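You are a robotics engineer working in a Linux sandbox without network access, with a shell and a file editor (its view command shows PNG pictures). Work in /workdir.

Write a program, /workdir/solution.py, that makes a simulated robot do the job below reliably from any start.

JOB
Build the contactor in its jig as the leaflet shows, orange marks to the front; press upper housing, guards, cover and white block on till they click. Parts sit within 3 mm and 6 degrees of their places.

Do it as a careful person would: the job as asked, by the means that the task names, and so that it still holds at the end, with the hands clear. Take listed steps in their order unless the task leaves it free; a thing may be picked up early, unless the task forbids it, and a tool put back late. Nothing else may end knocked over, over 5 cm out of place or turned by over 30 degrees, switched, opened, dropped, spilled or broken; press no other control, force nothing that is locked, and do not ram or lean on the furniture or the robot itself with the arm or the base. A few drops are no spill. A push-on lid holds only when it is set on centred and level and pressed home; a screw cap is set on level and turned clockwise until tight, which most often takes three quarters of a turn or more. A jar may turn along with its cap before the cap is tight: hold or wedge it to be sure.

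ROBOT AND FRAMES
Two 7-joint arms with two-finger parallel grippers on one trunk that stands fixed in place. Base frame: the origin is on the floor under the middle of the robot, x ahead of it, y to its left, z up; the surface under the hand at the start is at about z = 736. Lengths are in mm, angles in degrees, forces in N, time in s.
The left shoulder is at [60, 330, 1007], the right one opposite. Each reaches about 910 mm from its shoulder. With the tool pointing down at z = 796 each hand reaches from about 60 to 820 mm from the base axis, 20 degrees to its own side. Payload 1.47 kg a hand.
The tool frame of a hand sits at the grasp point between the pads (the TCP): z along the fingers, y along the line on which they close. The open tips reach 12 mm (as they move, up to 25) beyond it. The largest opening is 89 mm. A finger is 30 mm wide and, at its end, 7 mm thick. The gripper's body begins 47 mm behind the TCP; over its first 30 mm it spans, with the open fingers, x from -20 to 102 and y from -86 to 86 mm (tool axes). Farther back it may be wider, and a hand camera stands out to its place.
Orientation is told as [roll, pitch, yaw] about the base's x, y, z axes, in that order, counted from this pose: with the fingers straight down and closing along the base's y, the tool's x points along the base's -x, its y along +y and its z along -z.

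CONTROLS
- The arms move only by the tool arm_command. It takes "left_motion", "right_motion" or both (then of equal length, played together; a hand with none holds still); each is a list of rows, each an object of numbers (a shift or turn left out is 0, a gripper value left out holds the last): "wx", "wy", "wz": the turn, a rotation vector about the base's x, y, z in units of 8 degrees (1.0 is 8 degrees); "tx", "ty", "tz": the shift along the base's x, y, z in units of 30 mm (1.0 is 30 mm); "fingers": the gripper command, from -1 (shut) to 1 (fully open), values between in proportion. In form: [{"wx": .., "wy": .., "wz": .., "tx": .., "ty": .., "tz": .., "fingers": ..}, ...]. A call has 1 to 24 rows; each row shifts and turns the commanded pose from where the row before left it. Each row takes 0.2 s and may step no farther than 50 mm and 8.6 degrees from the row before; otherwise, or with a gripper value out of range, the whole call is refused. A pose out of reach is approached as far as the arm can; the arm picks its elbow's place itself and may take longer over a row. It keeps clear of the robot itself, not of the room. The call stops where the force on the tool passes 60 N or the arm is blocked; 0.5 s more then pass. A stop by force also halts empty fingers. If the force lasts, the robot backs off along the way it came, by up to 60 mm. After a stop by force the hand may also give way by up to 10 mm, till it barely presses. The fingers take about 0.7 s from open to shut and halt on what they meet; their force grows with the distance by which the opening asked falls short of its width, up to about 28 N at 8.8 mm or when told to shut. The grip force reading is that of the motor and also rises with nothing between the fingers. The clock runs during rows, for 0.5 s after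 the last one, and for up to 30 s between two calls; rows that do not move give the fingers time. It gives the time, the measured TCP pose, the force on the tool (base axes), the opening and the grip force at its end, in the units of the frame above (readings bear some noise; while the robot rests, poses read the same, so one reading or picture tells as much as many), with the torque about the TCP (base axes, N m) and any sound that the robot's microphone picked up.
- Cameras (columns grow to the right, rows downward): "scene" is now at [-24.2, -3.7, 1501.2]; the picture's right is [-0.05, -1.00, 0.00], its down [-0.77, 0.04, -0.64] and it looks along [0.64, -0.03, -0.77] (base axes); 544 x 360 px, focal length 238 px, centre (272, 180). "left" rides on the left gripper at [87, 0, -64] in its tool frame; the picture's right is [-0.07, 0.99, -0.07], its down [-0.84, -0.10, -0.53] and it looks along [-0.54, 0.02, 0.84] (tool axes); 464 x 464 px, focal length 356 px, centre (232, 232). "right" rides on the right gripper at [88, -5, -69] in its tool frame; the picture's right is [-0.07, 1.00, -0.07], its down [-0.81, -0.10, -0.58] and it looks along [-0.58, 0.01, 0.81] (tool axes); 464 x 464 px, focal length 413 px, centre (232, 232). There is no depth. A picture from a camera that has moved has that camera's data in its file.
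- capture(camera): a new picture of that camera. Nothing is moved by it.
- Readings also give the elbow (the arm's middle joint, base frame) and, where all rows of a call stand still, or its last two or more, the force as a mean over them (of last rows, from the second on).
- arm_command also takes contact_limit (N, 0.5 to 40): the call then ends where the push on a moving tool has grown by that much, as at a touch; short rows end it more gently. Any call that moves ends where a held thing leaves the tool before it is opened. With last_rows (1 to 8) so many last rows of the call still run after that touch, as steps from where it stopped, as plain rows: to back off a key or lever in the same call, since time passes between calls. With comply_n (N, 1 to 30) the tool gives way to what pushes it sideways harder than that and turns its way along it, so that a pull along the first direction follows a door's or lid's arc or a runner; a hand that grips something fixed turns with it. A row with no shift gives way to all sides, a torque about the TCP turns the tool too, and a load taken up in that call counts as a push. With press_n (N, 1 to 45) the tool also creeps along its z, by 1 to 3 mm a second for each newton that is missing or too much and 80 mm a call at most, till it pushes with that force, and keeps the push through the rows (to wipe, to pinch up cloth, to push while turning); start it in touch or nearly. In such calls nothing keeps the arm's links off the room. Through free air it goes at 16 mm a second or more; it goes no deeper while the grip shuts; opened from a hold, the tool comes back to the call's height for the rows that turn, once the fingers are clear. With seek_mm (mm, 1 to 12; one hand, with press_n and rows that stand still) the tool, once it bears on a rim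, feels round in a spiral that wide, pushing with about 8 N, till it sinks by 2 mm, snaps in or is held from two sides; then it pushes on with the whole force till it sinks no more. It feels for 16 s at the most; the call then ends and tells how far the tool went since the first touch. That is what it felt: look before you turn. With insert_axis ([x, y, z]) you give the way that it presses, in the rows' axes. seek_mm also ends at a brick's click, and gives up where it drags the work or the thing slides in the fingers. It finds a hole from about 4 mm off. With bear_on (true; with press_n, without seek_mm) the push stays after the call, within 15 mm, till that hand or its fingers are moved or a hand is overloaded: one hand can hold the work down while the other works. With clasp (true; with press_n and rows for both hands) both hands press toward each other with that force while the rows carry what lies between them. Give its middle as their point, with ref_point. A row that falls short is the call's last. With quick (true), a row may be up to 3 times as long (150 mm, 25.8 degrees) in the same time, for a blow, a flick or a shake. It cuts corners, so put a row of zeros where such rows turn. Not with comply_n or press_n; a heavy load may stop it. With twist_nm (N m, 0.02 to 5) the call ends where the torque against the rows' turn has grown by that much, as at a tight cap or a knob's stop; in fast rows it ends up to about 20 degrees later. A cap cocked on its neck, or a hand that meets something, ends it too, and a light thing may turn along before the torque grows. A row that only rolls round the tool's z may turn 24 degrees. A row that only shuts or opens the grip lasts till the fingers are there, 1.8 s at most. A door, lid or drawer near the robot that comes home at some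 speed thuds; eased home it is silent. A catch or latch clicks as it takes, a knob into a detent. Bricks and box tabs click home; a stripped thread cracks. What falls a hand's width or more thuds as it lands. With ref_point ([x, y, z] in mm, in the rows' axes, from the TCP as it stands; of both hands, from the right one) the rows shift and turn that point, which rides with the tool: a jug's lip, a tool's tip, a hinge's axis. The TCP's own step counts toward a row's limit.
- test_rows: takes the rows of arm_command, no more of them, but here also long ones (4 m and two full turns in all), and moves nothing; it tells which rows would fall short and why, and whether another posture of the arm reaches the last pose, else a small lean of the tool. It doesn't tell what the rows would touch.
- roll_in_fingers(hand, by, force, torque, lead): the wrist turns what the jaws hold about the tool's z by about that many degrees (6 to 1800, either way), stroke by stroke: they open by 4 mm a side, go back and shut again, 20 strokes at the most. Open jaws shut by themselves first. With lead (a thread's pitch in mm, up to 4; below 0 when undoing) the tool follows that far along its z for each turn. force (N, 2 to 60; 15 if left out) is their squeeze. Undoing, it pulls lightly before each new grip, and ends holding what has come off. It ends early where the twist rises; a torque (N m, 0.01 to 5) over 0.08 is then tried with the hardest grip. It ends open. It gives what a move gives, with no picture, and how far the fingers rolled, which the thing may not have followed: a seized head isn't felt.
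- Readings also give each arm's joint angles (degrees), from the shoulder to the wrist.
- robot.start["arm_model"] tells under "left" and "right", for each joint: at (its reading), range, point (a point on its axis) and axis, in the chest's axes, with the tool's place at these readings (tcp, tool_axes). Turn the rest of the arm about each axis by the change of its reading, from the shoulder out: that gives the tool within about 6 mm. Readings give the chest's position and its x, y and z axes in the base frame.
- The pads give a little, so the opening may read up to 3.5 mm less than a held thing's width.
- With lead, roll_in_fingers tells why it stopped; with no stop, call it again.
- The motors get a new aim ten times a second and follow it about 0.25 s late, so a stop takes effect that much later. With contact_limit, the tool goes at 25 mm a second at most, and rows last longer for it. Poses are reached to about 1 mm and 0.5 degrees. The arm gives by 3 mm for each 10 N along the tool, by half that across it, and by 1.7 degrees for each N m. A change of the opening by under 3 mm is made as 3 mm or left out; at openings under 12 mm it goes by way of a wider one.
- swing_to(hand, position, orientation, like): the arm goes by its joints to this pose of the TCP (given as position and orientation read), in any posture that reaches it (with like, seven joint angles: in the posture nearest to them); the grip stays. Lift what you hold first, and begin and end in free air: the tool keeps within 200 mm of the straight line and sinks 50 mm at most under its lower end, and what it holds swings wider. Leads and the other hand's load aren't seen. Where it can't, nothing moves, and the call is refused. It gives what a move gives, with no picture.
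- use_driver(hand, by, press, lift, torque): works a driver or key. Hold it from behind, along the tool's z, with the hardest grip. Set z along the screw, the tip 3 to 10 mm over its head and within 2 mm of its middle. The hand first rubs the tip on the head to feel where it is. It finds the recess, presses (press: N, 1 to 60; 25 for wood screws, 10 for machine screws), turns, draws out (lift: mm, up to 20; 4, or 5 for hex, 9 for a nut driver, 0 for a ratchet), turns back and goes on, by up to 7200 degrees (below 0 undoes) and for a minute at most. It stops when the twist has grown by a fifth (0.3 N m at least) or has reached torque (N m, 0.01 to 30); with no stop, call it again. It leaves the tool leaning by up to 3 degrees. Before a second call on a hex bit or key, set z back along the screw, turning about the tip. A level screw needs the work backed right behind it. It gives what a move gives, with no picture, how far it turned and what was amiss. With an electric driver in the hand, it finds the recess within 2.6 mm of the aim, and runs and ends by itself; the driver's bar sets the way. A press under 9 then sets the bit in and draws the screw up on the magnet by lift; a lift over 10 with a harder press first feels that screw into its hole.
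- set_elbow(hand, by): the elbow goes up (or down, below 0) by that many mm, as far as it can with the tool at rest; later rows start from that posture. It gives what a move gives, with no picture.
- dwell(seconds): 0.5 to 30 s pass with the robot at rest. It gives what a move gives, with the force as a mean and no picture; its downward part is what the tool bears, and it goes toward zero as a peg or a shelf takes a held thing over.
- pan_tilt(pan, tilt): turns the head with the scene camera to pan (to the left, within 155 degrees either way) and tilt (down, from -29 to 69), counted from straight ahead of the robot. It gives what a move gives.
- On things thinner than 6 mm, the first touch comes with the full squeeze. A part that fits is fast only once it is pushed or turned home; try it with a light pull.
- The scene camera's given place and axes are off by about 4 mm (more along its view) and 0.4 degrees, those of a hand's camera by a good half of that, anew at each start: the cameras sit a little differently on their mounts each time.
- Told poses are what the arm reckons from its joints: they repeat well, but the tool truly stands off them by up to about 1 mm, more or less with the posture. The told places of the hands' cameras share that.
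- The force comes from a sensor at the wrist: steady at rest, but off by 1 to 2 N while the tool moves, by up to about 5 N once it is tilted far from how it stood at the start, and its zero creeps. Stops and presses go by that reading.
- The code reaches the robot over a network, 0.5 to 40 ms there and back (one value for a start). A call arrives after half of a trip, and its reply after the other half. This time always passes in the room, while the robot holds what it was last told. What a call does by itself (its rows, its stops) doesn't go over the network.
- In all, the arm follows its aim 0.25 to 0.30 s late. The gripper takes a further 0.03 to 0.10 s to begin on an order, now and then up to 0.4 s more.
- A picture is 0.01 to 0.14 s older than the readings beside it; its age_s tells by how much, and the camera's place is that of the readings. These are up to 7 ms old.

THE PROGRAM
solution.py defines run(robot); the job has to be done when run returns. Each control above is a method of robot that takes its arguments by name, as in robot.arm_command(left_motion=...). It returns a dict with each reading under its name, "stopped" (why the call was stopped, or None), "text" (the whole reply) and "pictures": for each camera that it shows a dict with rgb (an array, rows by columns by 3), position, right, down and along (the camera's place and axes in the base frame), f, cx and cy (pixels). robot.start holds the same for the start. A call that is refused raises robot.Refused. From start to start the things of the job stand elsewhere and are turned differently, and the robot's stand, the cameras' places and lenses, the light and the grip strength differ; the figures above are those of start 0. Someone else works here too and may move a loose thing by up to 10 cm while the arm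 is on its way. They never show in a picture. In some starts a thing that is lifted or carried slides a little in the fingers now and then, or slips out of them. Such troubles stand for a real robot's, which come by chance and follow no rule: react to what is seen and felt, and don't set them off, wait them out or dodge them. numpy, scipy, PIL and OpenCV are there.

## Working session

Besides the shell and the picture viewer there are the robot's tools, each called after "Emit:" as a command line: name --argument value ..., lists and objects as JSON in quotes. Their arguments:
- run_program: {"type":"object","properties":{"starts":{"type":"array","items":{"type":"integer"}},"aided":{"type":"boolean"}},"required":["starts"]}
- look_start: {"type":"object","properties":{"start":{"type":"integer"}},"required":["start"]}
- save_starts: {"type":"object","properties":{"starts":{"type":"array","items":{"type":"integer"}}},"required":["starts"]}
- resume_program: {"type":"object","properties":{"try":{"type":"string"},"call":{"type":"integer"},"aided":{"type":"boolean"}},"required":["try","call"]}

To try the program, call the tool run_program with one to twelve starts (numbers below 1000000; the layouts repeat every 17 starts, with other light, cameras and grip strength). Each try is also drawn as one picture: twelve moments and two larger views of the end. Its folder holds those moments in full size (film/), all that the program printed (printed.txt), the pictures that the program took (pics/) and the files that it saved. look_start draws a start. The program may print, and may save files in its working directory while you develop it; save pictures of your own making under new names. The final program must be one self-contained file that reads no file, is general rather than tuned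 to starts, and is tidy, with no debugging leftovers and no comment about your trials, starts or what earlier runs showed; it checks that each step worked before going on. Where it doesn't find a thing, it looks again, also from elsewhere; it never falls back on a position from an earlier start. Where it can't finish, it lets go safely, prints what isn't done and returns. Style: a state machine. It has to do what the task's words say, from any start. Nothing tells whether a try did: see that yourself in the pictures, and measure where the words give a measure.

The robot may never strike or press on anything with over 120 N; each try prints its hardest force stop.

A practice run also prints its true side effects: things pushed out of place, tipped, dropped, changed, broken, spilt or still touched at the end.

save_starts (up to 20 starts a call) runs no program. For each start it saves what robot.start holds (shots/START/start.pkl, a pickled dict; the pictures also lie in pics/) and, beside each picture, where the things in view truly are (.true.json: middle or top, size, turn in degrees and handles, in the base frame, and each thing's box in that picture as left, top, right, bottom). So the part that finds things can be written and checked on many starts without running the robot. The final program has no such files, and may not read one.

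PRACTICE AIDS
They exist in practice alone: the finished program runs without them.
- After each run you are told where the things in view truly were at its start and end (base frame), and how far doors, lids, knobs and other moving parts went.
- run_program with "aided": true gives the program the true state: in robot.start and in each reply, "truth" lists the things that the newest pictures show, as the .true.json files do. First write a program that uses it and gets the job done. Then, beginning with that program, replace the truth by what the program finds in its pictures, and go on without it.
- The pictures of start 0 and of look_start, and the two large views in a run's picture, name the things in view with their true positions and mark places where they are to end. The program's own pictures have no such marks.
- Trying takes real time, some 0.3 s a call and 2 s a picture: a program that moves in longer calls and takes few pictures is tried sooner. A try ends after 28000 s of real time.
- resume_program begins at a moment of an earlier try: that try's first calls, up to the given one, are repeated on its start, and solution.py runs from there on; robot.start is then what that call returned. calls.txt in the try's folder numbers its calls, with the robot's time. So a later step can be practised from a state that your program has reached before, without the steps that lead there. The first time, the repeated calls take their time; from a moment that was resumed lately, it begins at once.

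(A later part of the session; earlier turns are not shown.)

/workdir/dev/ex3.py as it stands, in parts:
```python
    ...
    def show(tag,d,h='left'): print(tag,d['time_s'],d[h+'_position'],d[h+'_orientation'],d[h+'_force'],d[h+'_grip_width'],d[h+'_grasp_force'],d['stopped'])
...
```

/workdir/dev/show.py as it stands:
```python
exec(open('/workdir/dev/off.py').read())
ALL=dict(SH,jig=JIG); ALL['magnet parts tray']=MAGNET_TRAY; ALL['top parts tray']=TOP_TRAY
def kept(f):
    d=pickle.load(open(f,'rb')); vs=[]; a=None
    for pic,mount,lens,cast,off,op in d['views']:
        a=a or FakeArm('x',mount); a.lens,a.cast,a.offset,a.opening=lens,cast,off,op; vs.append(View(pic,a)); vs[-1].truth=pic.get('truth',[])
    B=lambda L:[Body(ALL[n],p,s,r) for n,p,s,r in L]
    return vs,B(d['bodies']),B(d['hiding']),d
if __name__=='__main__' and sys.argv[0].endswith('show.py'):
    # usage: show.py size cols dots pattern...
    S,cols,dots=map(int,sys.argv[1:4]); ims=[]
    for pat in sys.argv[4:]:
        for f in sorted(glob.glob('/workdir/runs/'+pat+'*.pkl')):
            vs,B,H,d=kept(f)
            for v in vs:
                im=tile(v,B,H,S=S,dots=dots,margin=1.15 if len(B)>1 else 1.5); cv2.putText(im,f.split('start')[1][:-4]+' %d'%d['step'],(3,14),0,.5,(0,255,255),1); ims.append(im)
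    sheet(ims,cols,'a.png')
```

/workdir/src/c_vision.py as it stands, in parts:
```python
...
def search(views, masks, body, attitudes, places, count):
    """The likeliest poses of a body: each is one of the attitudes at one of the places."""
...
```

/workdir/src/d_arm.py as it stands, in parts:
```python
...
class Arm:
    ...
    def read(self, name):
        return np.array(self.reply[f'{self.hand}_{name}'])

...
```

```bash
cd /workdir && cat > dev/brief.py <<'E'
import sys,re,glob
# prints, for each run, only the steps that did not go straight through
for run in sorted(glob.glob('/workdir/runs/'+sys.argv[1]),key=lambda f:(f.split('_start')[0],int(f.split('start')[1]))):
    L=[l.rstrip() for l in open(run+'/log.txt')]
    N=int(sys.argv[2]) if len(sys.argv)>2 else 12
    print('##',run.split('/')[-1],L[-1],*[l for l in L if l.startswith('STUCK')],'snaps',sum(l.startswith('    #') and not l.startswith('    # bear') and 'snap' in l for l in L))
    steps={}; k=-1
    for l in L:
        if l.startswith('====='): k=int(l.split()[1])
        if l.startswith('    #'):
            if l.startswith('    # bear'): continue
            m=[w for w in ('left the tool','out of reach','pop','thud','blocked','passed') if w in l]
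            if m: l=' '.join(l.split()[:2]+m)
            else: continue
        steps.setdefault(k,[]).append(re.sub(' +',' ',l).replace('[ ','[').replace('.0,',',').replace('.0]',']').replace(' ]',']').replace('0.','.').replace('-. ','0 '))
    for k,S in steps.items():
        n=lambda t:sum(l.startswith(t) for l in S)
        if (k>=0 and (n('=====')>1 or n('align')!=1 or n('top [')>1 or n('SLID'))) or n('#') or n('Traceback'):
            head=S[0].replace('=====','')
            S=[re.sub(r' (lower housing|laminated core|contactor coil|return spring|armature|contact bridge|upper housing|terminal guard|arc cover|auxiliary block) \[',' [',l) for l in S if not l.startswith(('grasp','grip','held',' File',' ~',' ^',' try',' state',' raise','cpu','Trace','insert','=====','guide','scene',' jig view','top ','seated'))]
            S=[l if not l.startswith('plan') else ' '.join(l.split()[:2]+[l.split()[4][0]]+l.split()[-1:]).replace(' True','') for l in S]
            S=[l.split(' [')[0] if l.startswith(('close','hover','align')) else l for l in S]
            S=[re.sub(r' \[[^]]*\] err','',l) if l.startswith(('built',' guess')) else l for l in S]
            print('  ',head,':',' | '.join(S[:N]),'...' if len(S)>N else '')
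E
sed -i "s/.replace('0.','.').replace('-. ','0 ')//" dev/brief.py; python dev/brief.py '012*' 16; grep -h swing runs/012*/log.txt | cut -c1-130 | head -5; python - <<'E'
import re,glob,numpy as np
for f in glob.glob('/workdir/runs/012*/log.txt'):
    J=np.array([list(map(int,re.search(r'j \[([^]]*)\]',l).group(1).split())) for l in open(f) if ' j [' in l])
    print(J.min(0),J.max(0))
E
```

```text
## 012_start2 cpu 119.30 snaps 5
    6 upper housing 0 : plan 2.0 l | close 0.84 | plan 2.0 l | hover 0.82 | align 0.79 |  lower [0.4 0.2 1.2] | built 0.82 [0.1 0.1 0.4] 0.04 tilt 0.46 0 | #204 t412 blocked | #205 t413 left the tool | built 0.83 [-0.5 0.1 0.4] -0.17 tilt 0.29 0 
## 012_start7 cpu 63.71 snaps 5
    6 upper housing 0 : plan 0.0 l | close 0.81 | plan 0.0 l | hover 0.84 | align 0.80 |  lower [0.5 -0.5 -0.1] | built 0.82 [-0.7 0.1 -0.2] 0.53 tilt 0.29 0 | #195 t388 left the tool | built 0.79 [-0.6 0.1 -0.4] 0.27 tilt 0.36 0 
    12 cover 0 : plan 0.4 l | close 0.91 | plan 0.4 l | hover 0.91 | align 0.76 |  lower [0.3 -0.2 -0.1] | built 0.78 [0.1 0.2 0.4] 0.26 tilt 0.70 0 | #337 t619 left the tool | built 0.81 [-0.3 0.4 -0.] 0.05 tilt 0.30 0 
    13 white block 0 : plan 0.0 l | close 0.85 | plan 0.0 l | hover 0.85 | align 0.67 |  lower [0.2 -0.7 0.7] | built 0.82 [-0.1 0.6 1.] 0.05 tilt 0.28 0 | #369 t673 blocked | built 0.82 [0. 0.2 0.9] 0.19 tilt 0.29 0 
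    #2 t5 l 0 ('swing', 38) [ 442.6  627.8 1016.7] F [0.  0.2 0.1] w 88.80 j [ -10    1  -28  107    1   71 -126] 
    #4 t11 r 0 ('swing', 38) [ 442.4 -628.4 1016.4] F [0.  0.  0.1] w 88.80 j [ -27    1  -11  107    0   72 -125] 
    #24 t60 l 0 ('swing', 38) [ 441.9  628.1 1017.1] F [ 0.1 -0.2 -0.2] w 88.80 j [ -25    2  -13  107    0   72 -125] 
    #168 t339 r 0 ('swing', 38) [ 442.2 -628.5 1017. ] F [-0.3 -0.2 -0.3] w 88.80 j [ -13    2  -25  107    1   72 -126] 
    #197 t393 l 0 ('swing', 38) [ 442.6  628.8 1017.3] F [ 0.  -0.2  0.1] w 88.80 j [ -18    2  -20  107    0   72 -125] 
[ -30  -28  -86   48  -29   16 -145] [ 63  60  20 142  62  86 117]
[ -27  -35  -83   44  -35   26 -142] [ 84  66  25 147  35  85 121]
```

Emit:
run_program --starts '[103,105,106,108,110,111,112,113,114,116,117,118]' --aided true

```text
start 103: the program ran to its end; ended at 878 s after 459 calls; force stops 0; side effects: none; picture: runs/013_start103/film.png
truly, at the start (base frame, mm): lower housing middle [635.0, 379.0, 752.0], turned 96.0 degrees; laminated core middle [523.0, 442.0, 755.0], turned 0.0 degrees; contactor coil middle [534.0, 383.0, 754.0], turned 175.0 degrees; return spring middle [502.0, 318.0, 764.0], turned -106.0 degrees; return spring middle [518.0, 262.0, 764.0], turned 46.0 degrees; armature middle [630.0, 296.0, 759.0], turned 21.0 degrees; contact bridge middle [526.0, -61.0, 746.0], turned 156.0 degrees; contact bridge middle [555.0, -81.0, 746.0], turned -60.0 degrees; contact bridge middle [555.0, -122.0, 746.0], turned 23.0 degrees; upper housing middle [686.0, -38.0, 767.0], turned 111.0 degrees; terminal guard middle [607.0, -214.0, 751.0], turned 53.0 degrees; terminal guard middle [655.0, -183.0, 751.0], turned -112.0 degrees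; arc cover middle [715.0, -155.0, 759.0], turned 101.0 degrees; auxiliary block middle [604.0, -99.0, 752.0], turned -25.0 degrees; top parts tray middle [639.0, -124.0, 741.0], turned -72.0 degrees; magnet parts tray middle [579.0, 350.0, 744.0], turned -97.0 degrees
truly, at the end (base frame, mm): lower housing middle [624.0, 113.0, 758.0], turned -85.0 degrees; upper housing middle [624.0, 113.0, 790.0], turned -85.0 degrees; terminal guard middle [648.0, 115.0, 822.0], turned 95.0 degrees; terminal guard middle [600.0, 111.0, 822.0], turned -85.0 degrees; arc cover middle [624.0, 113.0, 830.0], turned 95.0 degrees; auxiliary block middle [624.0, 113.0, 857.0], turned -85.0 degrees; magnet parts tray middle [579.0, 350.0, 744.0], turned -97.0 degrees

start 105: the program ran to its end; ended at 894 s after 446 calls; force stops 0; side effects: none; picture: runs/013_start105/film.png
truly, at the start (base frame, mm): lower housing middle [599.0, -321.0, 757.0], turned -65.0 degrees; laminated core middle [698.0, -345.0, 759.0], turned 168.0 degrees; contactor coil middle [695.0, -270.0, 758.0], turned -19.0 degrees; return spring middle [715.0, -238.0, 768.0], turned 93.0 degrees; return spring middle [716.0, -171.0, 768.0], turned -143.0 degrees; armature middle [571.0, -227.0, 764.0], turned -159.0 degrees; contact bridge middle [750.0, 129.0, 752.0], turned 55.0 degrees; contact bridge middle [746.0, 188.0, 752.0], turned -98.0 degrees; contact bridge middle [704.0, 212.0, 752.0], turned 24.0 degrees; upper housing middle [629.0, 128.0, 771.0], turned -79.0 degrees; terminal guard middle [682.0, 308.0, 756.0], turned 56.0 degrees; terminal guard middle [641.0, 260.0, 756.0], turned -66.0 degrees; arc cover middle [575.0, 234.0, 763.0], turned -57.0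 degrees; auxiliary block middle [693.0, 152.0, 757.0], turned -108.0 degrees; magnet parts tray middle [650.0, -274.0, 749.0], turned 96.0 degrees; top parts tray middle [659.0, 206.0, 746.0], turned 110.0 degrees
truly, at the end (base frame, mm): lower housing middle [639.0, -38.0, 763.0], turned -98.0 degrees; upper housing middle [639.0, -38.0, 794.0], turned -98.0 degrees; terminal guard middle [662.0, -41.0, 825.0], turned 82.0 degrees; terminal guard middle [616.0, -35.0, 825.0], turned -98.0 degrees; arc cover middle [639.0, -38.0, 832.0], turned -98.0 degrees; auxiliary block middle [639.0, -38.0, 859.0], turned 82.0 degrees

start 106: the program ran to its end; ended at 924 s after 473 calls; force stops 0; side effects: none; picture: runs/013_start106/film.png
truly, at the start (base frame, mm): lower housing middle [663.0, 313.0, 750.0], turned -100.0 degrees; laminated core middle [553.0, 334.0, 753.0], turned 115.0 degrees; contactor coil middle [576.0, 252.0, 752.0], turned 56.0 degrees; return spring middle [576.0, 205.0, 762.0], turned -69.0 degrees; return spring middle [586.0, 181.0, 762.0], turned 159.0 degrees; armature middle [698.0, 192.0, 757.0], turned -88.0 degrees; contact bridge middle [548.0, -140.0, 745.0], turned 175.0 degrees; contact bridge middle [548.0, -200.0, 745.0], turned 135.0 degrees; contact bridge middle [584.0, -251.0, 745.0], turned 77.0 degrees; upper housing middle [681.0, -144.0, 765.0], turned 111.0 degrees; terminal guard middle [619.0, -316.0, 749.0], turned -10.0 degrees; terminal guard middle [638.0, -289.0, 749.0], turned -10.0 degrees; arc cover middle [732.0, -258.0, 757.0], turned -48.0 degrees; auxiliary block middle [614.0, -155.0, 750.0], turned -79.0 degrees; top parts tray middle [646.0, -224.0, 739.0],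 turned -71.0 degrees; magnet parts tray middle [630.0, 261.0, 742.0], turned -85.0 degrees
truly, at the end (base frame, mm): lower housing middle [643.0, 12.0, 756.0], turned -81.0 degrees; laminated core middle [643.0, 12.0, 763.0], turned 99.0 degrees; contactor coil middle [644.0, 12.0, 771.0], turned 98.0 degrees; return spring middle [648.0, -24.0, 772.0], turned -178.0 degrees; return spring middle [638.0, 48.0, 772.0], turned -36.0 degrees; armature middle [643.0, 12.0, 800.0], turned -82.0 degrees; contact bridge middle [647.0, -12.0, 816.0], turned -82.0 degrees; contact bridge middle [640.0, 35.0, 816.0], turned -82.0 degrees; upper housing middle [643.0, 12.0, 787.0], turned -81.0 degrees; terminal guard middle [620.0, 8.0, 819.0], turned 99.0 degrees; arc cover middle [643.0, 12.0, 827.0], turned -81.0 degrees; auxiliary block middle [643.0, 12.0, 853.0], turned 99.0 degrees

start 108: the program ran to its end; ended at 659 s after 366 calls; force stops 0; side effects: none; picture: runs/013_start108/film.png
truly, at the start (base frame, mm): lower housing middle [401.0, -280.0, 763.0], turned 70.0 degrees; laminated core middle [520.0, -345.0, 765.0], turned -90.0 degrees; contactor coil middle [529.0, -281.0, 764.0], turned 102.0 degrees; return spring middle [562.0, -248.0, 774.0], turned -51.0 degrees; return spring middle [565.0, -217.0, 774.0], turned 74.0 degrees; armature middle [471.0, -171.0, 770.0], turned 19.0 degrees; contact bridge middle [566.0, 96.0, 757.0], turned 140.0 degrees; contact bridge middle [597.0, 115.0, 757.0], turned -150.0 degrees; contact bridge middle [587.0, 182.0, 757.0], turned -138.0 degrees; upper housing middle [483.0, 194.0, 777.0], turned -123.0 degrees; terminal guard middle [641.0, 243.0, 762.0], turned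 18.0 degrees; terminal guard middle [606.0, 256.0, 762.0], turned 24.0 degrees; arc cover middle [520.0, 295.0, 769.0], turned -127.0 degrees; auxiliary block middle [554.0, 148.0, 762.0], turned 83.0 degrees; top parts tray middle [552.0, 204.0, 752.0], turned 63.0 degrees; magnet parts tray middle [495.0, -259.0, 754.0], turned 55.0 degrees
truly, at the end (base frame, mm): lower housing middle [585.0, -44.0, 769.0], turned -97.0 degrees; upper housing middle [585.0, -44.0, 800.0], turned -97.0 degrees; terminal guard middle [609.0, -47.0, 832.0], turned -98.0 degrees; terminal guard middle [561.0, -41.0, 832.0], turned -97.0 degrees; arc cover middle [585.0, -44.0, 840.0], turned 83.0 degrees; auxiliary block middle [585.0, -44.0, 866.0], turned -97.0 degrees

start 110: the program ran to its end; ended at 878 s after 478 calls; force stops 0; side effects: none; picture: runs/013_start110/film.png
truly, at the start (base frame, mm): lower housing middle [496.0, -374.0, 755.0], turned -82.0 degrees; laminated core middle [604.0, -347.0, 757.0], turned 41.0 degrees; contactor coil middle [575.0, -307.0, 756.0], turned -10.0 degrees; return spring middle [557.0, -262.0, 766.0], turned -63.0 degrees; return spring middle [546.0, -206.0, 766.0], turned 27.0 degrees; armature middle [458.0, -295.0, 761.0], turned -147.0 degrees; contact bridge middle [631.0, 83.0, 750.0], turned -43.0 degrees; contact bridge middle [648.0, 127.0, 750.0], turned -4.0 degrees; contact bridge middle [652.0, 206.0, 750.0], turned -86.0 degrees; upper housing middle [497.0, 170.0, 769.0], turned -107.0 degrees; terminal guard middle [652.0, 245.0, 754.0], turned -176.0 degrees; terminal guard middle [584.0, 268.0, 754.0], turned -155.0 degrees; arc cover middle [503.0, 283.0, 762.0], turned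 -124.0 degrees; auxiliary block middle [558.0, 155.0, 755.0], turned -1.0 degrees; magnet parts tray middle [528.0, -321.0, 747.0], turned 107.0 degrees; top parts tray middle [571.0, 205.0, 744.0], turned 80.0 degrees
truly, at the end (base frame, mm): lower housing middle [615.0, -63.0, 761.0], turned -97.0 degrees; upper housing middle [615.0, -63.0, 791.0], turned -97.0 degrees; terminal guard middle [638.0, -66.0, 822.0], turned -97.0 degrees; terminal guard middle [592.0, -60.0, 822.0], turned 83.0 degrees; arc cover middle [615.0, -63.0, 830.0], turned 83.0 degrees; auxiliary block middle [615.0, -63.0, 856.0], turned 84.0 degrees; magnet parts tray middle [528.0, -321.0, 747.0], turned 107.0 degrees

start 111: the program ran to its end; ended at 718 s after 395 calls; force stops 0; side effects: none; picture: runs/013_start111/film.png
truly, at the start (base frame, mm): lower housing middle [622.0, -207.0, 749.0], turned 108.0 degrees; laminated core middle [545.0, -214.0, 751.0], turned 143.0 degrees; contactor coil middle [541.0, -302.0, 750.0], turned -82.0 degrees; return spring middle [581.0, -325.0, 760.0], turned 150.0 degrees; armature middle [673.0, -352.0, 755.0], turned -87.0 degrees; contact bridge middle [404.0, 305.0, 743.0], turned 134.0 degrees; contact bridge middle [441.0, 280.0, 743.0], turned -43.0 degrees; contact bridge middle [424.0, 245.0, 743.0], turned 43.0 degrees; upper housing middle [545.0, 325.0, 762.0], turned -64.0 degrees; terminal guard middle [451.0, 183.0, 748.0], turned -37.0 degrees; terminal guard middle [520.0, 194.0, 748.0], turned -71.0 degrees; arc cover middle [585.0, 217.0, 755.0], turned -88.0 degrees; auxiliary block middle [491.0, 282.0, 748.0], turned 18.0 degrees; top parts tray middle [512.0, 249.0, 738.0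], turned -79.0 degrees; magnet parts tray middle [609.0, -286.0, 740.0], turned -73.0 degrees
truly, at the end (base frame, mm): lower housing middle [603.0, -47.0, 754.0], turned -88.0 degrees; upper housing middle [603.0, -47.0, 784.0], turned -88.0 degrees; terminal guard middle [580.0, -47.0, 816.0], turned 92.0 degrees; terminal guard middle [626.0, -46.0, 816.0], turned -88.0 degrees; arc cover middle [603.0, -47.0, 823.0], turned -88.0 degrees; auxiliary block middle [603.0, -47.0, 849.0], turned -88.0 degrees

start 112: the program ran to its end; ended at 686 s after 372 calls; force stops 0; side effects: none; picture: runs/013_start112/film.png
truly, at the start (base frame, mm): lower housing middle [666.0, 369.0, 751.0], turned -69.0 degrees; laminated core middle [545.0, 371.0, 754.0], turned -74.0 degrees; contactor coil middle [578.0, 288.0, 753.0], turned 38.0 degrees; return spring middle [596.0, 254.0, 763.0], turned 58.0 degrees; return spring middle [566.0, 222.0, 763.0], turned 0.0 degrees; armature middle [715.0, 245.0, 758.0], turned -35.0 degrees; contact bridge middle [558.0, -122.0, 746.0], turned 167.0 degrees; contact bridge middle [570.0, -171.0, 746.0], turned 53.0 degrees; contact bridge middle [555.0, -223.0, 746.0], turned 27.0 degrees; upper housing middle [714.0, -164.0, 766.0], turned -92.0 degrees; terminal guard middle [587.0, -299.0, 751.0], turned -123.0 degrees; terminal guard middle [633.0, -296.0, 751.0], turned 91.0 degrees; arc cover middle [699.0, -303.0, 758.0], turned -39.0 degrees; auxiliary block middle [641.0, -183.0, 751.0], turned 48.0 degrees; magnet parts tray middle [633.0, 311.0, 743.0], turned -75.0 degrees; top parts tray middle [649.0, -236.0, 741.0], turned -89.0 degrees
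truly, at the end (base frame, mm): lower housing middle [609.0, 51.0, 757.0], turned -80.0 degrees; laminated core middle [610.0, 50.0, 764.0], turned -80.0 degrees; contactor coil middle [610.0, 50.0, 772.0], turned -80.0 degrees; return spring middle [615.0, 14.0, 772.0], turned -167.0 degrees; return spring middle [603.0, 86.0, 772.0], turned -137.0 degrees; armature middle [609.0, 51.0, 801.0], turned -81.0 degrees; contact bridge middle [613.0, 27.0, 816.0], turned 99.0 degrees; upper housing middle [609.0, 51.0, 788.0], turned -80.0 degrees; terminal guard middle [586.0, 47.0, 820.0], turned 99.0 degrees; arc cover middle [609.0, 51.0, 827.0], turned 100.0 degrees; auxiliary block middle [609.0, 51.0, 854.0], turned 99.0 degrees

start 113: the program ran to its end; ended at 258 s after 78 calls; force stops 0; side effects: none; picture: runs/013_start113/film.png
truly, at the start (base frame, mm): lower housing middle [599.0, -277.0, 761.0], turned -81.0 degrees; laminated core middle [704.0, -320.0, 764.0], turned 126.0 degrees; contactor coil middle [681.0, -247.0, 763.0], turned 98.0 degrees; armature middle [563.0, -195.0, 768.0], turned -135.0 degrees; contact bridge middle [689.0, 231.0, 756.0], turned -54.0 degrees; contact bridge middle [648.0, 297.0, 756.0], turned -4.0 degrees; contact bridge middle [657.0, 351.0, 756.0], turned -170.0 degrees; upper housing middle [540.0, 253.0, 775.0], turned -79.0 degrees; terminal guard middle [589.0, 413.0, 761.0], turned -65.0 degrees; terminal guard middle [573.0, 377.0, 761.0], turned -51.0 degrees; arc cover middle [493.0, 348.0, 767.0], turned -49.0 degrees; auxiliary block middle [605.0, 284.0, 761.0], turned -116.0 degrees; top parts tray middle [582.0, 315.0, 751.0], turned 115.0 degrees
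truly, at the end (base frame, mm): lower housing middle [599.0, -277.0, 761.0], turned -81.0 degrees; laminated core middle [704.0, -320.0, 764.0], turned 126.0 degrees; contactor coil middle [681.0, -247.0, 763.0], turned 98.0 degrees; armature middle [563.0, -195.0, 768.0], turned -135.0 degrees; contact bridge middle [648.0, 297.0, 756.0], turned -4.0 degrees; upper housing middle [540.0, 253.0, 775.0], turned -79.0 degrees; terminal guard middle [589.0, 413.0, 761.0], turned -65.0 degrees; terminal guard middle [573.0, 377.0, 761.0], turned -51.0 degrees; arc cover middle [493.0, 348.0, 767.0], turned -49.0 degrees; auxiliary block middle [605.0, 284.0, 761.0], turned -116.0 degrees; top parts tray middle [582.0, 315.0, 751.0], turned 115.0 degrees
The job cannot go on: the lower housing is nowhere to be seen
Not built in: lower housing, core, coil, spring, spring, armature, upper housing, contact bridge, contact bridge, contact bridge, guard, guard, cover, white block

start 114: the program ran to its end; ended at 723 s after 405 calls; force stops 0; side effects: none; picture: runs/013_start114/film.png
truly, at the start (base frame, mm): lower housing middle [575.0, -296.0, 765.0], turned -103.0 degrees; laminated core middle [683.0, -357.0, 768.0], turned -179.0 degrees; contactor coil middle [677.0, -264.0, 767.0], turned -99.0 degrees; armature middle [596.0, -192.0, 772.0], turned 35.0 degrees; contact bridge middle [649.0, 225.0, 760.0], turned -51.0 degrees; contact bridge middle [677.0, 275.0, 760.0], turned -16.0 degrees; contact bridge middle [670.0, 312.0, 760.0], turned 148.0 degrees; upper housing middle [546.0, 236.0, 779.0], turned -78.0 degrees; terminal guard middle [645.0, 373.0, 764.0], turned -36.0 degrees; terminal guard middle [607.0, 360.0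, 764.0], turned -19.0 degrees; arc cover middle [517.0, 367.0, 771.0], turned -66.0 degrees; auxiliary block middle [602.0, 269.0, 765.0], turned -83.0 degrees; top parts tray middle [592.0, 303.0, 754.0], turned 102.0 degrees
truly, at the end (base frame, mm): lower housing middle [590.0, 21.0, 771.0], turned -85.0 degrees; upper housing middle [590.0, 21.0, 802.0], turned -85.0 degrees; terminal guard middle [567.0, 19.0, 833.0], turned -85.0 degrees; terminal guard middle [613.0, 23.0, 833.0], turned 95.0 degrees; arc cover middle [590.0, 21.0, 841.0], turned -85.0 degrees; auxiliary block middle [590.0, 21.0, 867.0], turned -85.0 degrees; top parts tray middle [592.0, 303.0, 754.0], turned 102.0 degrees

start 116: the program ran to its end; ended at 699 s after 388 calls; force stops 0; side effects: none; picture: runs/013_start116/film.png
truly, at the start (base frame, mm): lower housing middle [639.0, 360.0, 748.0], turned -101.0 degrees; laminated core middle [509.0, 353.0, 751.0], turned -147.0 degrees; contactor coil middle [554.0, 316.0, 750.0], turned 158.0 degrees; return spring middle [539.0, 281.0, 759.0], turned 34.0 degrees; return spring middle [551.0, 204.0, 759.0], turned -126.0 degrees; armature middle [662.0, 236.0, 755.0], turned 3.0 degrees; contact bridge middle [529.0, -157.0, 743.0], turned -53.0 degrees; contact bridge middle [538.0, -192.0, 743.0], turned 21.0 degrees; contact bridge middle [535.0, -233.0, 743.0], turned 80.0 degrees; upper housing middle [660.0, -219.0, 763.0], turned 74.0 degrees; terminal guard middle [505.0, -320.0, 748.0], turned -115.0 degrees; terminal guard middle [556.0, -318.0, 748.0], turned 101.0 degrees; arc cover middle [613.0, -327.0, 755.0], turned -116.0 degrees; auxiliary block middle [583.0, -197.0,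 748.0], turned -39.0 degrees; top parts tray middle [572.0, -267.0, 738.0], turned -110.0 degrees; magnet parts tray middle [595.0, 305.0, 740.0], turned -76.0 degrees
truly, at the end (base frame, mm): lower housing middle [632.0, 0.0, 754.0], turned -86.0 degrees; laminated core middle [632.0, 1.0, 760.0], turned -86.0 degrees; contactor coil middle [633.0, 1.0, 769.0], turned 94.0 degrees; return spring middle [630.0, 35.0, 769.0], turned -109.0 degrees; return spring middle [635.0, -35.0, 769.0], turned -2.0 degrees; armature middle [632.0, 0.0, 797.0], turned 94.0 degrees; contact bridge middle [633.0, 0.0, 812.0], turned 95.0 degrees; contact bridge middle [635.0, -22.0, 812.0], turned 94.0 degrees; upper housing middle [632.0, 0.0, 784.0], turned -86.0 degrees; terminal guard middle [609.0, -1.0, 815.0], turned -86.0 degrees; arc cover middle [632.0, 0.0, 822.0], turned 94.0 degrees; auxiliary block middle [632.0, 0.0, 848.0], turned 94.0 degrees

start 117: the program ran to its end; ended at 761 s after 405 calls; force stops 0; side effects: none; picture: runs/013_start117/film.png
truly, at the start (base frame, mm): lower housing middle [579.0, -292.0, 763.0], turned 131.0 degrees; laminated core middle [487.0, -310.0, 765.0], turned 53.0 degrees; contactor coil middle [522.0, -357.0, 764.0], turned -86.0 degrees; return spring middle [541.0, -427.0, 774.0], turned -157.0 degrees; return spring middle [570.0, -445.0, 774.0], turned 102.0 degrees; armature middle [644.0, -375.0, 769.0], turned -151.0 degrees; contact bridge middle [652.0, 296.0, 757.0], turned -38.0 degrees; contact bridge middle [613.0, 273.0, 757.0], turned -175.0 degrees; contact bridge middle [579.0, 261.0, 757.0], turned -124.0 degrees; upper housing middle [678.0, 166.0, 777.0], turned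 -156.0 degrees; terminal guard middle [526.0, 214.0, 762.0], turned 165.0 degrees; terminal guard middle [531.0, 154.0, 762.0], turned 31.0 degrees; arc cover middle [570.0, 116.0, 769.0], turned 41.0 degrees; auxiliary block middle [629.0, 210.0, 762.0], turned 12.0 degrees; magnet parts tray middle [564.0, -358.0, 755.0], turned -61.0 degrees; top parts tray middle [600.0, 183.0, 752.0], turned -150.0 degrees
truly, at the end (base frame, mm): lower housing middle [621.0, -102.0, 769.0], turned -100.0 degrees; upper housing middle [621.0, -102.0, 799.0], turned -100.0 degrees; terminal guard middle [598.0, -98.0, 830.0], turned -100.0 degrees; terminal guard middle [644.0, -106.0, 830.0], turned 80.0 degrees; arc cover middle [621.0, -102.0, 837.0], turned -100.0 degrees; auxiliary block middle [621.0, -102.0, 863.0], turned 80.0 degrees; magnet parts tray middle [564.0, -358.0, 755.0], turned -61.0 degrees

start 118: the program ran to its end; ended at 308 s after 147 calls; force stops 0; side effects: none; picture: runs/013_start118/film.png
truly, at the start (base frame, mm): lower housing middle [562.0, -234.0, 759.0], turned 105.0 degrees; laminated core middle [487.0, -162.0, 761.0], turned 146.0 degrees; contactor coil middle [454.0, -254.0, 760.0], turned 105.0 degrees; return spring middle [417.0, -267.0, 770.0], turned -58.0 degrees; return spring middle [419.0, -350.0, 770.0], turned -157.0 degrees; armature middle [524.0, -340.0, 765.0], turned -58.0 degrees; contact bridge middle [543.0, 418.0, 753.0], turned 162.0 degrees; contact bridge middle [531.0, 369.0, 753.0], turned -58.0 degrees; contact bridge middle [501.0, 338.0, 753.0], turned -126.0 degrees; upper housing middle [652.0, 326.0, 773.0], turned 48.0 degrees; terminal guard middle [462.0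, 271.0, 758.0], turned -120.0 degrees; terminal guard middle [533.0, 269.0, 758.0], turned 77.0 degrees; arc cover middle [589.0, 222.0, 765.0], turned -90.0 degrees; auxiliary block middle [575.0, 351.0, 758.0], turned -168.0 degrees; top parts tray middle [579.0, 298.0, 747.0], turned -118.0 degrees; magnet parts tray middle [506.0, -265.0, 750.0], turned -106.0 degrees
truly, at the end (base frame, mm): lower housing middle [550.0, -24.0, 765.0], turned -93.0 degrees; laminated core middle [550.0, -24.0, 771.0], turned -93.0 degrees; contactor coil middle [550.0, -24.0, 780.0], turned 86.0 degrees; armature middle [524.0, -340.0, 765.0], turned -58.0 degrees; contact bridge middle [543.0, 418.0, 753.0], turned 162.0 degrees; contact bridge middle [531.0, 369.0, 753.0], turned -58.0 degrees; contact bridge middle [501.0, 338.0, 753.0], turned -126.0 degrees; upper housing middle [652.0, 326.0, 773.0], turned 48.0 degrees; terminal guard middle [462.0, 271.0, 758.0], turned -120.0 degrees; terminal guard middle [533.0, 269.0, 758.0], turned 77.0 degrees; arc cover middle [589.0, 222.0, 765.0], turned -90.0 degrees; auxiliary block middle [575.0, 351.0, 758.0], turned -168.0 degrees; top parts tray middle [579.0, 298.0, 747.0], turned -118.0 degrees
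The job cannot go on: the spring cannot be gripped where it lies
Not built in: spring, armature, upper housing, contact bridge, contact bridge, contact bridge, guard, guard, cover, white block
```

```bash
cd /workdir && python - <<'E'
s=open('dev/brief.py').read()
s=s.replace("            if l.startswith('    # bear'): continue\n","            if l.startswith('    # bear') or 'press_n' in l and 'pop' not in l: continue\n")
open('dev/brief.py','w').write(s)
E
python dev/brief.py '013*' 18 | cut -c1-620
```

```text
## 013_start103 cpu 101.42 snaps 5
    0 lower housing 0 : plan 0.0 l | close 0.90 | plan 0.0 l | hover 0.86 | #51 t129 left the tool | DROPPED [633.9 379.2 775.2] 46.00 |  guess 0.88 [0.6 0. 0.6] 0.49 tilt 0.26 0 | IDENT 0.90 1.00 [634, 379, 752] err [0.2 0.6 1.2] 0.48 tilt 0.17 0 | plan 0.0 l | close 0.88 | plan 0.0 l | hover 0.87 | align 0.61 | SLID 0.81 [-1.6 0. 2.7] [0.1 0.2 0.] |  lower [0.9 -0.2 1.4] |  lower [0.1 -0.3 -0.9] | built 0.85 [-0.1 -0.2 1.5] 0.42 tilt 0.17 0 
    2 coil 0 : plan 0.0 l | close 0.65 | plan 0.0 l | hover 0.54 | #119 t249 left the tool | DROPPED [534.2 383.1 779.] 30.00 |  guess 0.61 [1.5 -0.9 0.4] -0.16 tilt 0.70 0 | IDENT 0.61 1.00 [535, 383, 754] err [1. -0.1 1.3] -0.41 tilt 0.42 0 | plan 0.0 l | close 0.72 | plan 0.0 l | hover 0.54 | align 0.70 |  lower [0.4 0.7 -0.4] | built 0.80 [0.7 0.3 1.] -0.42 tilt 0.05 0 
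## 013_start105 cpu 150.18 snaps 5
    0 lower housing 0 : plan 0.0 r | close 0.86 | plan 0.0 r | hover 0.01 | plan 0.0 r | close 0.05 |  guess 0.04 [-26.6 -27.2 -1.8] 1.51 tilt 1.85 0 |  guess 0.79 [-0.3 -0.5 -0.6] 179.66 tilt 0.00 0 | IDENT 0.89 1.00 [622, -290, 757] err [-0.2 -0.5 -7.6] 179.51 tilt 179.57 0 | plan 24.7 r STOPOVER90 | close 0.90 | plan 24.7 r STOPOVER90 | hover 0.04 | align 0.21 | SLID 0.64 [0.2 0.1 0.7] [0.1 8. -0.1] | set down [-0.5 -0.3 -1.2] | plan 6.5 r | close 0.02 ...
    6 upper housing 0 : plan 0.0 l | close 0.73 | plan 0.0 l | hover 0.72 | align 0.67 |  lower [0.3 -0.1 1.1] | built 0.83 [-0.9 -0.2 0.2] 0.28 tilt 0.29 0 | #259 t566 left the tool | built 0.81 [-0.5 -0.1 0.5] 0.10 tilt 0.31 0 | built 0.80 [-0.4 0.1 0.1] 0.12 tilt 0.29 0 
## 013_start106 cpu 140.33 snaps 5
    0 lower housing 0 : plan 0.0 l | close 0.84 | plan 0.0 l | hover -0.02 | plan 0.0 l | close 0.06 |  guess 0.09 [18.5 -12.1 -4.2] 1.01 tilt 5.09 0 |  guess 0.80 [-0.6 0.5 -0.] 179.92 tilt 0.00 0 | IDENT 0.84 1.00 [638, 329, 750] err [-1. 0.5 -6.7] 179.93 tilt 179.82 0 | plan 24.7 l STOPOVER90 | close 0.83 | plan 24.7 l STOPOVER90 | hover 0.54 | align 0.25 | SLID 0.66 [0.3 0. -0.2] [-0.4 6.6 0.] | set down [0.2 0.8 -1.] | plan 5.2 l STOPOVER0 | close 0.29 ...
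    6 upper housing 0 : plan 0.0 r | close 0.67 | plan 0.0 r | hover 0.73 | align 0.81 |  lower [0.4 -0.3 1.2] | built 0.82 [-0.4 -0.2 -0.2] -0.28 tilt 0.25 0 | #260 t568 left the tool | built 0.82 [0.1 -0.1 0.6] -0.38 tilt 0.29 0 
    12 cover 0 : plan 1.1 r | close 0.77 | plan 1.1 r | hover 0.82 | align 0.72 |  lower [0.5 -0.2 1.] | built 0.78 [-0.1 -0.1 0.1] -0.32 tilt 0.35 0 | #439 t870 left the tool | built 0.79 [-0. -0.4 -0.1] -0.45 tilt 0.40 0 
## 013_start108 cpu 73.00 snaps 5
## 013_start110 cpu 91.34 snaps 5
    1 core 0 : plan 3.1 r | close 0.80 | plan 3.3 r | hover 0.84 |  guess 0.76 [-0.7 1. -0.5] 0.28 tilt 0.49 0 | IDENT 0.80 1.00 [604, -347, 757] err [-0.6 0.8 -0.2] 0.29 tilt 0.29 0 | plan 3.1 r | close 0.84 | plan 3.0 r | hover 0.86 |  guess 0.76 [-0.7 0.8 -0.5] 0.26 tilt 0.62 0 | IDENT 0.80 1.00 [604, -347, 757] err [-0.6 0.9 -0.1] 0.33 tilt 0.24 0 | plan 3.2 r | close 0.82 | plan 3.1 r | hover 0.84 | align 0.11 | SLID 0.53 [-0. 0.1 6.3] [0.2 -2.1 0.4] ...
    11 guard 0 : plan 0.1 l | close 0.89 | plan 0.1 l | hover 0.91 | #356 t660 left the tool thud | DROPPED [648.2 160.1 847.] 63.70 |  guess -0.00 [-3.8 -43.3 -0.3] -13.92 tilt 1.55 0 |  guess 0.87 [-0.6 -0.1 -0.9] -0.20 tilt 180.00 0 | IDENT 0.87 1.00 [648, 206, 754] err [-0.5 -0.1 -0.2] -0.31 tilt 0.09 0 | plan 0.1 l | close 0.91 | plan 0.1 l | hover 0.93 | align 0.74 |  lower [0.4 -0.3 0.9] | built 0.86 [-0.4 0.9 -0.8] -0.29 tilt 0.55 0 | built 0.86 [-0.3 0.9 -0.2] -0.20 tilt 0.34 0 
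    12 cover 0 : plan 1.0 l | close 0.81 | plan 1.0 l | hover 0.70 | align 0.57 |  lower [0.1 -0.8 3.1] | built 0.78 [0.1 -0. -1.4] 0.40 tilt 0.26 0 | #432 t803 left the tool | built 0.78 [-0. 0.8 -1.1] 0.53 tilt 0.40 0 
## 013_start111 cpu 71.04 snaps 5
    6 upper housing 0 : plan 0.0 l | close 0.77 | plan 0.0 l | hover 0.84 | align 0.77 |  lower [0.4 0.1 0.9] | built 0.80 [-0.1 -0.1 0.5] -0.46 tilt 0.11 0 | plan 0.0 r | close 0.84 | plan 0.0 r | hover 0.77 | align 0.75 |  lower [0.2 0.4 1.4] | built 0.87 [-0.2 -0.3 1.3] 0.26 tilt 0.19 0 | #224 t430 left the tool | built 0.87 [0.2 0.2 2.] 0.22 tilt 0.20 0 
## 013_start112 cpu 82.34 snaps 5
## 013_start113 cpu 214.50 STUCK the lower housing is nowhere to be seen snaps 0
   scene 0.49 : jig [642.8 37.2 749.2] -79.15 93.06 0.51 0.79 [-0.1 0.4 -1.8] | jig [644.7 34.6 757.2] -79.25 92.83 0.90 0.83 [0.8 0.4 -1.8] | survey 0.64 [540, 253, 775] err [1.2 1.2 0.7] 179.69 tilt 0.00 0 | survey 0.70 [493, 348, 767] err [1.2 0.3 0.9] -0.41 tilt 0.00 0 | survey 0.85 [589, 413, 761] err [0.8 -0. 0.4] -0.04 tilt 0.00 0 | survey 0.83 [573, 377, 761] err [1.5 0.9 0.5] -0.04 tilt 0.00 0 | survey 0.71 [605, 284, 761] err [1.1 0.4 1.3] -0.36 tilt 0.00 0 | survey 0.60 [657, 351, 756] err [0.7 0.1 1.5] 1.32 tilt 0.00 0 | survey 0.59 [648, 297, 756] err [0.9 0.9 1.4] 0.78 tilt 0.00 0 | survey 0.59 [689
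    0 lower housing 0 :  guess 0.00 [502.5 68.5 2.5] -105.88 tilt 0.00 0 |  guess 0.15 [184.5 376. -0.4] -171.48 tilt 180.00 0 |  guess 0.11 [167.2 377.8 14.2] 7.18 tilt 90.00 0 |  guess 0.21 [172.5 380. -4.9] -41.89 tilt 126.59 0 |  guess 0.05 [96.4 359.5 14.9] -0.22 tilt 85.47 0 |  guess 0.00 [502.5 68.5 2.5] -105.88 tilt 0.00 0 |  guess 0.15 [-96.8 589.5 16.2] 15.65 tilt 90.00 0 |  guess 0.07 [-91.5 551.5 2.] -162.41 tilt 180.00 0 |  guess 0.26 [-92. 613.9 12.9] -147.25 tilt 158.14 0 | IDENT 0.19 0.91 [599, -277, 761] err [-94.9 610.6 12.8] -148.35 tilt 157.15 0 | STUCK the lower housing is nowhere to be seen 
## 013_start114 cpu 61.91 snaps 5
    12 cover 0 : plan 1.0 l | close 0.74 | plan 1.0 l | hover 0.86 | align 0.74 |  lower [-0. 0. 0.3] | built 0.82 [0.4 0.8 -0.2] 0.16 tilt 0.29 0 | #358 t649 left the tool | built 0.82 [0.1 0.2 -0.3] 0.05 tilt 0.40 0 
## 013_start116 cpu 78.07 snaps 5
    12 cover 0 : plan 1.0 r | close 0.85 | plan 1.0 r | hover 0.92 | align 0.85 |  lower [0.3 0.1 0.3] | built 0.80 [0.3 -0.7 0.7] 0.13 tilt 0.57 0 | #335 t617 left the tool | built 0.79 [0.5 -0.1 0.2] 0.19 tilt 0.61 0 
## 013_start117 cpu 76.24 snaps 5
## 013_start118 cpu 62.67 STUCK the spring cannot be gripped where it lies snaps 0
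    0 lower housing 0 : plan 0.0 r | close 0.86 | plan 0.0 r | hover 0.81 | align 0.52 | SLID 0.77 [-0.4 -0. 3.] [0. -0. -0.1] |  lower [-0.2 -0.4 -0.6] | built 0.77 [0.4 -0.1 -0.2] -0.27 tilt 0.38 0 
    3 spring 0 : plan 0.0 r | close 0.76 | plan 0.0 r | hover 0.45 | #111 t236 left the tool | DROPPED [494. -147.2 808.7] 0.00 |  guess 0.01 [36.2 85.7 18.6] -12.26 tilt 2.07 90 |  guess 0.84 [-0.3 0. -0.6] -0.46 tilt 90.00 90 | IDENT 0.77 1.00 [460, -233, 751] err [0.6 0.6 -1.3] -0.40 tilt 88.07 90 | plan 0.0 r | close 0.67 | plan 0.0 r | hover 0.66 | align 0.48 |  lower [0.7 0.3 0.5] | built 0.75 [-0.4 -0.3 0.2] -3.44 tilt 0.72 0 
    4 spring 0 : STUCK the spring cannot be gripped where it lies 
```

```bash
cd /workdir && c() { sed -E "s/ +/ /g; s/\[ /[/g; s/ j \[[^]]*\]//; s/\('contact_limit', /(/" | cut -c1-${1:-130}; }; grep -A17 '===== 1 core 0' runs/013_start110/log.txt | tail -12 | c; echo; grep -A60 '===== 6 upper housing 0' runs/013_start111/log.txt | grep -E 'seated|jig|guide' | c;  grep -E '^jig' runs/013_start111/log.txt | c; echo; grep -A75 '===== 6 upper housing 0' runs/013_start105/log.txt | grep -E 'bear|top' | c; echo; grep -E 'scene|jig' runs/013_start113/log.txt | c | paste -s; grep -h '^jig' runs/01[23]*/log.txt | sed -E 's/jig \[[^]]*\] [-0-9.]+ //; s/ \[.*//' | paste -s -d'|'; grep -h 'seated' runs/01[23]*/log.txt | tr -d '[]' | awk '{x=sqrt($2*$2+$3*$3); if (x>1.7||$4>2||$4<-2||$5>3) print $2,$3,$4,$5}' | paste -s -d'|'
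```

```text
 #65 t152 r 2 [600.5 -349.5 838.2] F [0.4 -0.1 0.3] w 20.70 
 #66 t155 r 8 (5) [601. -349.3 803. ] F [0.1 0. 0.4] w 20.70 
hover 0.84 [0.4 0.1 -0. ] [-0.2 -0. 0.4]
 #68 t157 r 8 (4) [601.3 -348.9 787. ] F [0.3 0.1 0.9] w 20.70 TOUCH
grasp [0.7 -0.1 -3.6]
 #69 t158 r 2 [601.2 -349. 787. ] F [0.3 -0.1 0.3] w 20.70 
 #70 t160 r 6 [601.3 -349.2 826.4] F [0.3 0. 0.2] w 20.70 
===== 1 core 1
 #71 t164 r 14 [558.1 -264.2 962.1] F [0.5 -0.5 0.5] w 88.80 
 #73 t168 r 17 [697.4 -351.5 962.2] F [0.2 0.1 0.3] w 88.80 
 #75 t172 r 17 [552.2 -427.5 962.2] F [0.4 -0.4 0.2] w 88.80 
 guess 0.76 laminated core [604.0, -347.0, 757.0] err [-0.7 1. -0.5] 0.28 tilt 0.49 0

guide 0.65 [-0.4 -0.7 -0. ]
seated? [0.2 -0.6 0.4] 179.89
seated? [0.2 -0.6 0.4] 179.89
guide 0.54 [0.1 0.1 -0. ]
jig [603.6 -46.9 744. ] -87.91 95.56 0.91 0.89 [-0.2 4.7 1. ]
jig [603.9 -47.2 742.9] -87.72 95.85 0.93 0.88 [-0.7 1.6 -4.8]

 # bear 3.60 [2. -1.3 -0.7] [0.02, -0.18, -0.05] [638.7 -38.1 816.8] [0. 0.1 -0. ] 
 # bear 6.60 [0.1 0.3 -0.8] [0.06, -0.16, -0.01] [638.8 -38.3 816.7] [0. 0.1 -0. ] 
 # bear 8.60 [1.2 -0.5 0.2] [0.1, -0.09, -0.06] [638.6 -38.2 816.7] [0. 0. 0.] 
 # bear 8.60 [1.7 -0.8 -1.2] [0.08, -0.13, -0.07] [638.6 -38.1 816.7] [0. 0. 0.] 
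 # bear 8.60 [-0.2 -0.3 -0.5] [0.1, -0.12, -0.01] [638.8 -38.1 816.7] [0. 0.1 -0. ] 
top [0.4 -0.7 -1.1]
 # bear 10.30 [0.8 -0.9 -1.1] [-0.04, -0.09, 0.0] [637.6 -38.1 839.6] [-0. -0.2 0. ] 
 # bear 20.30 [2.4 -1.7 -1.3] [-0.1, -0.22, 0.04] [637.3 -38. 839.2] [0.1 -0.1 -0. ] 
 # bear 30.30 [2.7 -1. -1.9] [-0.14, -0.3, 0.04] [637.2 -38.3 839.2] [0.3 -0.2 -0. ] 
 #257 t563 l 7 ('press_n', 35.5164582277337) ('insert_axis', [-0.30898454814386966, 0.18868067103363034, -0.932163158136293]) [638
 # bear 38.30 [-0.2 0.3 -35.2] [0.01, -0.04, 0.0] [638.5 -38.3 840. ] [-0. -0.1 -0. ] 
 # bear 0.30 [0.1 0.1 0.5] [-0.01, -0.07, -0.01] [638.5 -38.3 840.1] [0.1 -0. 0. ] 
top after [0.3 -0.1 -1.1] clicked False
 #259 t566 l 4 [637.8 -38.3 857.7] F [-0.5 0.1 0.3] w 20.40 stopped in row 3 (left hand): the held thing left the tool; the comman
top [-0.2 -1.1 -1.2]
 # bear 10.30 [1.3 -1.1 -0.1] [-0.04, -0.09, 0.0] [637.4 -39. 839.6] [0.1 -0.1 -0. ] 
 # bear 20.30 [2.2 -1.7 -1.3] [-0.06, -0.21, 0.04] [637.2 -38.9 839.3] [0.1 -0. -0. ] 
 # bear 30.30 [3.1 -1.6 -2. ] [-0.06, -0.25, 0.02] [637.2 -39.2 839.1] [0.1 0.1 0. ] 
 # bear 38.30 [2.9 -1.9 -1. ] [-0.1, -0.29, 0.05] [636.8 -39. 838.8] [0.1 -0.2 -0. ] 
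 #271 t591 l 7 ('press_n', 41.11083725392858) ('insert_axis', [-0.3110629420551815, 0.1897864956765906, -0.9312469769823547]) [637
 # bear 44.30 [0. -0.2 -41.3] [-0.02, -0.04, -0.01] [637.4 -39.1 838.7] [-0. -0.2 0. ] snap
 #272 t592 l 7 ('press_n', 1.0) ('insert_axis', [-0.31073833560130326, 0.18928928972395112, -0.9314565215744285]) [638.2 -39.1 838
 # bear 0.30 [0.1 -0.2 0.6] [-0.02, -0.04, 0.0] [638.2 -39.1 838.8] [0.1 -0.1 -0. ] 

scene 0.49	scene 0.70	scene 0.49	 jig view 0.73	 jig view 0.79	 jig view 0.74	 jig view 0.75	 jig view 0.56	jig [642.8 37.2 749.2] -79.15 93.06 0.51 0.79 [-0.1 0.4 -1.8]	scene 0.46	scene 0.69	scene 0.45	 jig view 0.73	 jig view 0.79	 jig view 0.74	 jig view 0.73	 jig view 0.50	jig [644.7 34.6 757.2] -79.25 92.83 0.90 0.83 [0.8 0.4 -1.8]	 jig view 0.85	 jig view 0.89	 jig view 0.90	 jig view 0.94	 jig view 0.92	jig [643.3 34.1 756. ] -79.22 92.71 0.92 0.90 [-1.6 3.2 6.6]
96.91 0.88 0.92|97.24 0.91 0.89|95.87 0.91 0.92|96.27 0.88 0.92|100.12 0.87 0.82|100.31 0.91 0.88|97.07 0.89 0.90|97.19 0.91 0.83|98.59 0.93 0.92|98.58 0.91 0.89|98.86 0.88 0.92|98.92 0.92 0.89|97.02 0.92 0.91|96.45 0.90 0.94|95.56 0.91 0.89|95.85 0.93 0.88|97.68 0.92 0.86|97.89 0.92 0.93|93.06 0.51 0.79|92.83 0.90 0.83|92.71 0.92 0.90|97.51 0.91 0.89|97.46 0.76 0.89|95.39 0.82 0.88|95.25 0.80 0.86|95.86 0.90 0.93|95.79 0.91 0.91|100.38 0.92 0.93|100.33 0.91 0.94
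-1.8 -0.1 0.6 1.19|-0.1 0.7 2.1 0.21|0.3 1.9 1.8 0.59|-1. 1.4 -0. 0.21|0.2 -0.6 0.4 179.89|0.2 -0.6 0.4 179.89
```

```bash
cd /workdir && ls runs/013_start118 | grep -E 'find|ident|close' | tail -4; python dev/show.py 300 5 1 '013_start113/k001' "013_start105/$(ls runs/013_start105 | grep ident | head -1 | cut -c1-4)"; cp view/a.png view/b.png; python - <<'E'
exec(open('/workdir/dev/show.py').read())
vs,B,H,d=kept(sorted(glob.glob('runs/013_start118/k*ident.pkl'))[0])
a=cv2.imread('view/b.png'); 
for i in (0,1): a[300:,900+300*i:1200+300*i]=cv2.resize(vs[i].raw[...,::-1],(300,300),interpolation=cv2.INTER_AREA)
cv2.imwrite('view/a.png',a)
E
```

```text
k017_close.pkl
k019_find.pkl
k020_ident.pkl
k021_close.pkl
```

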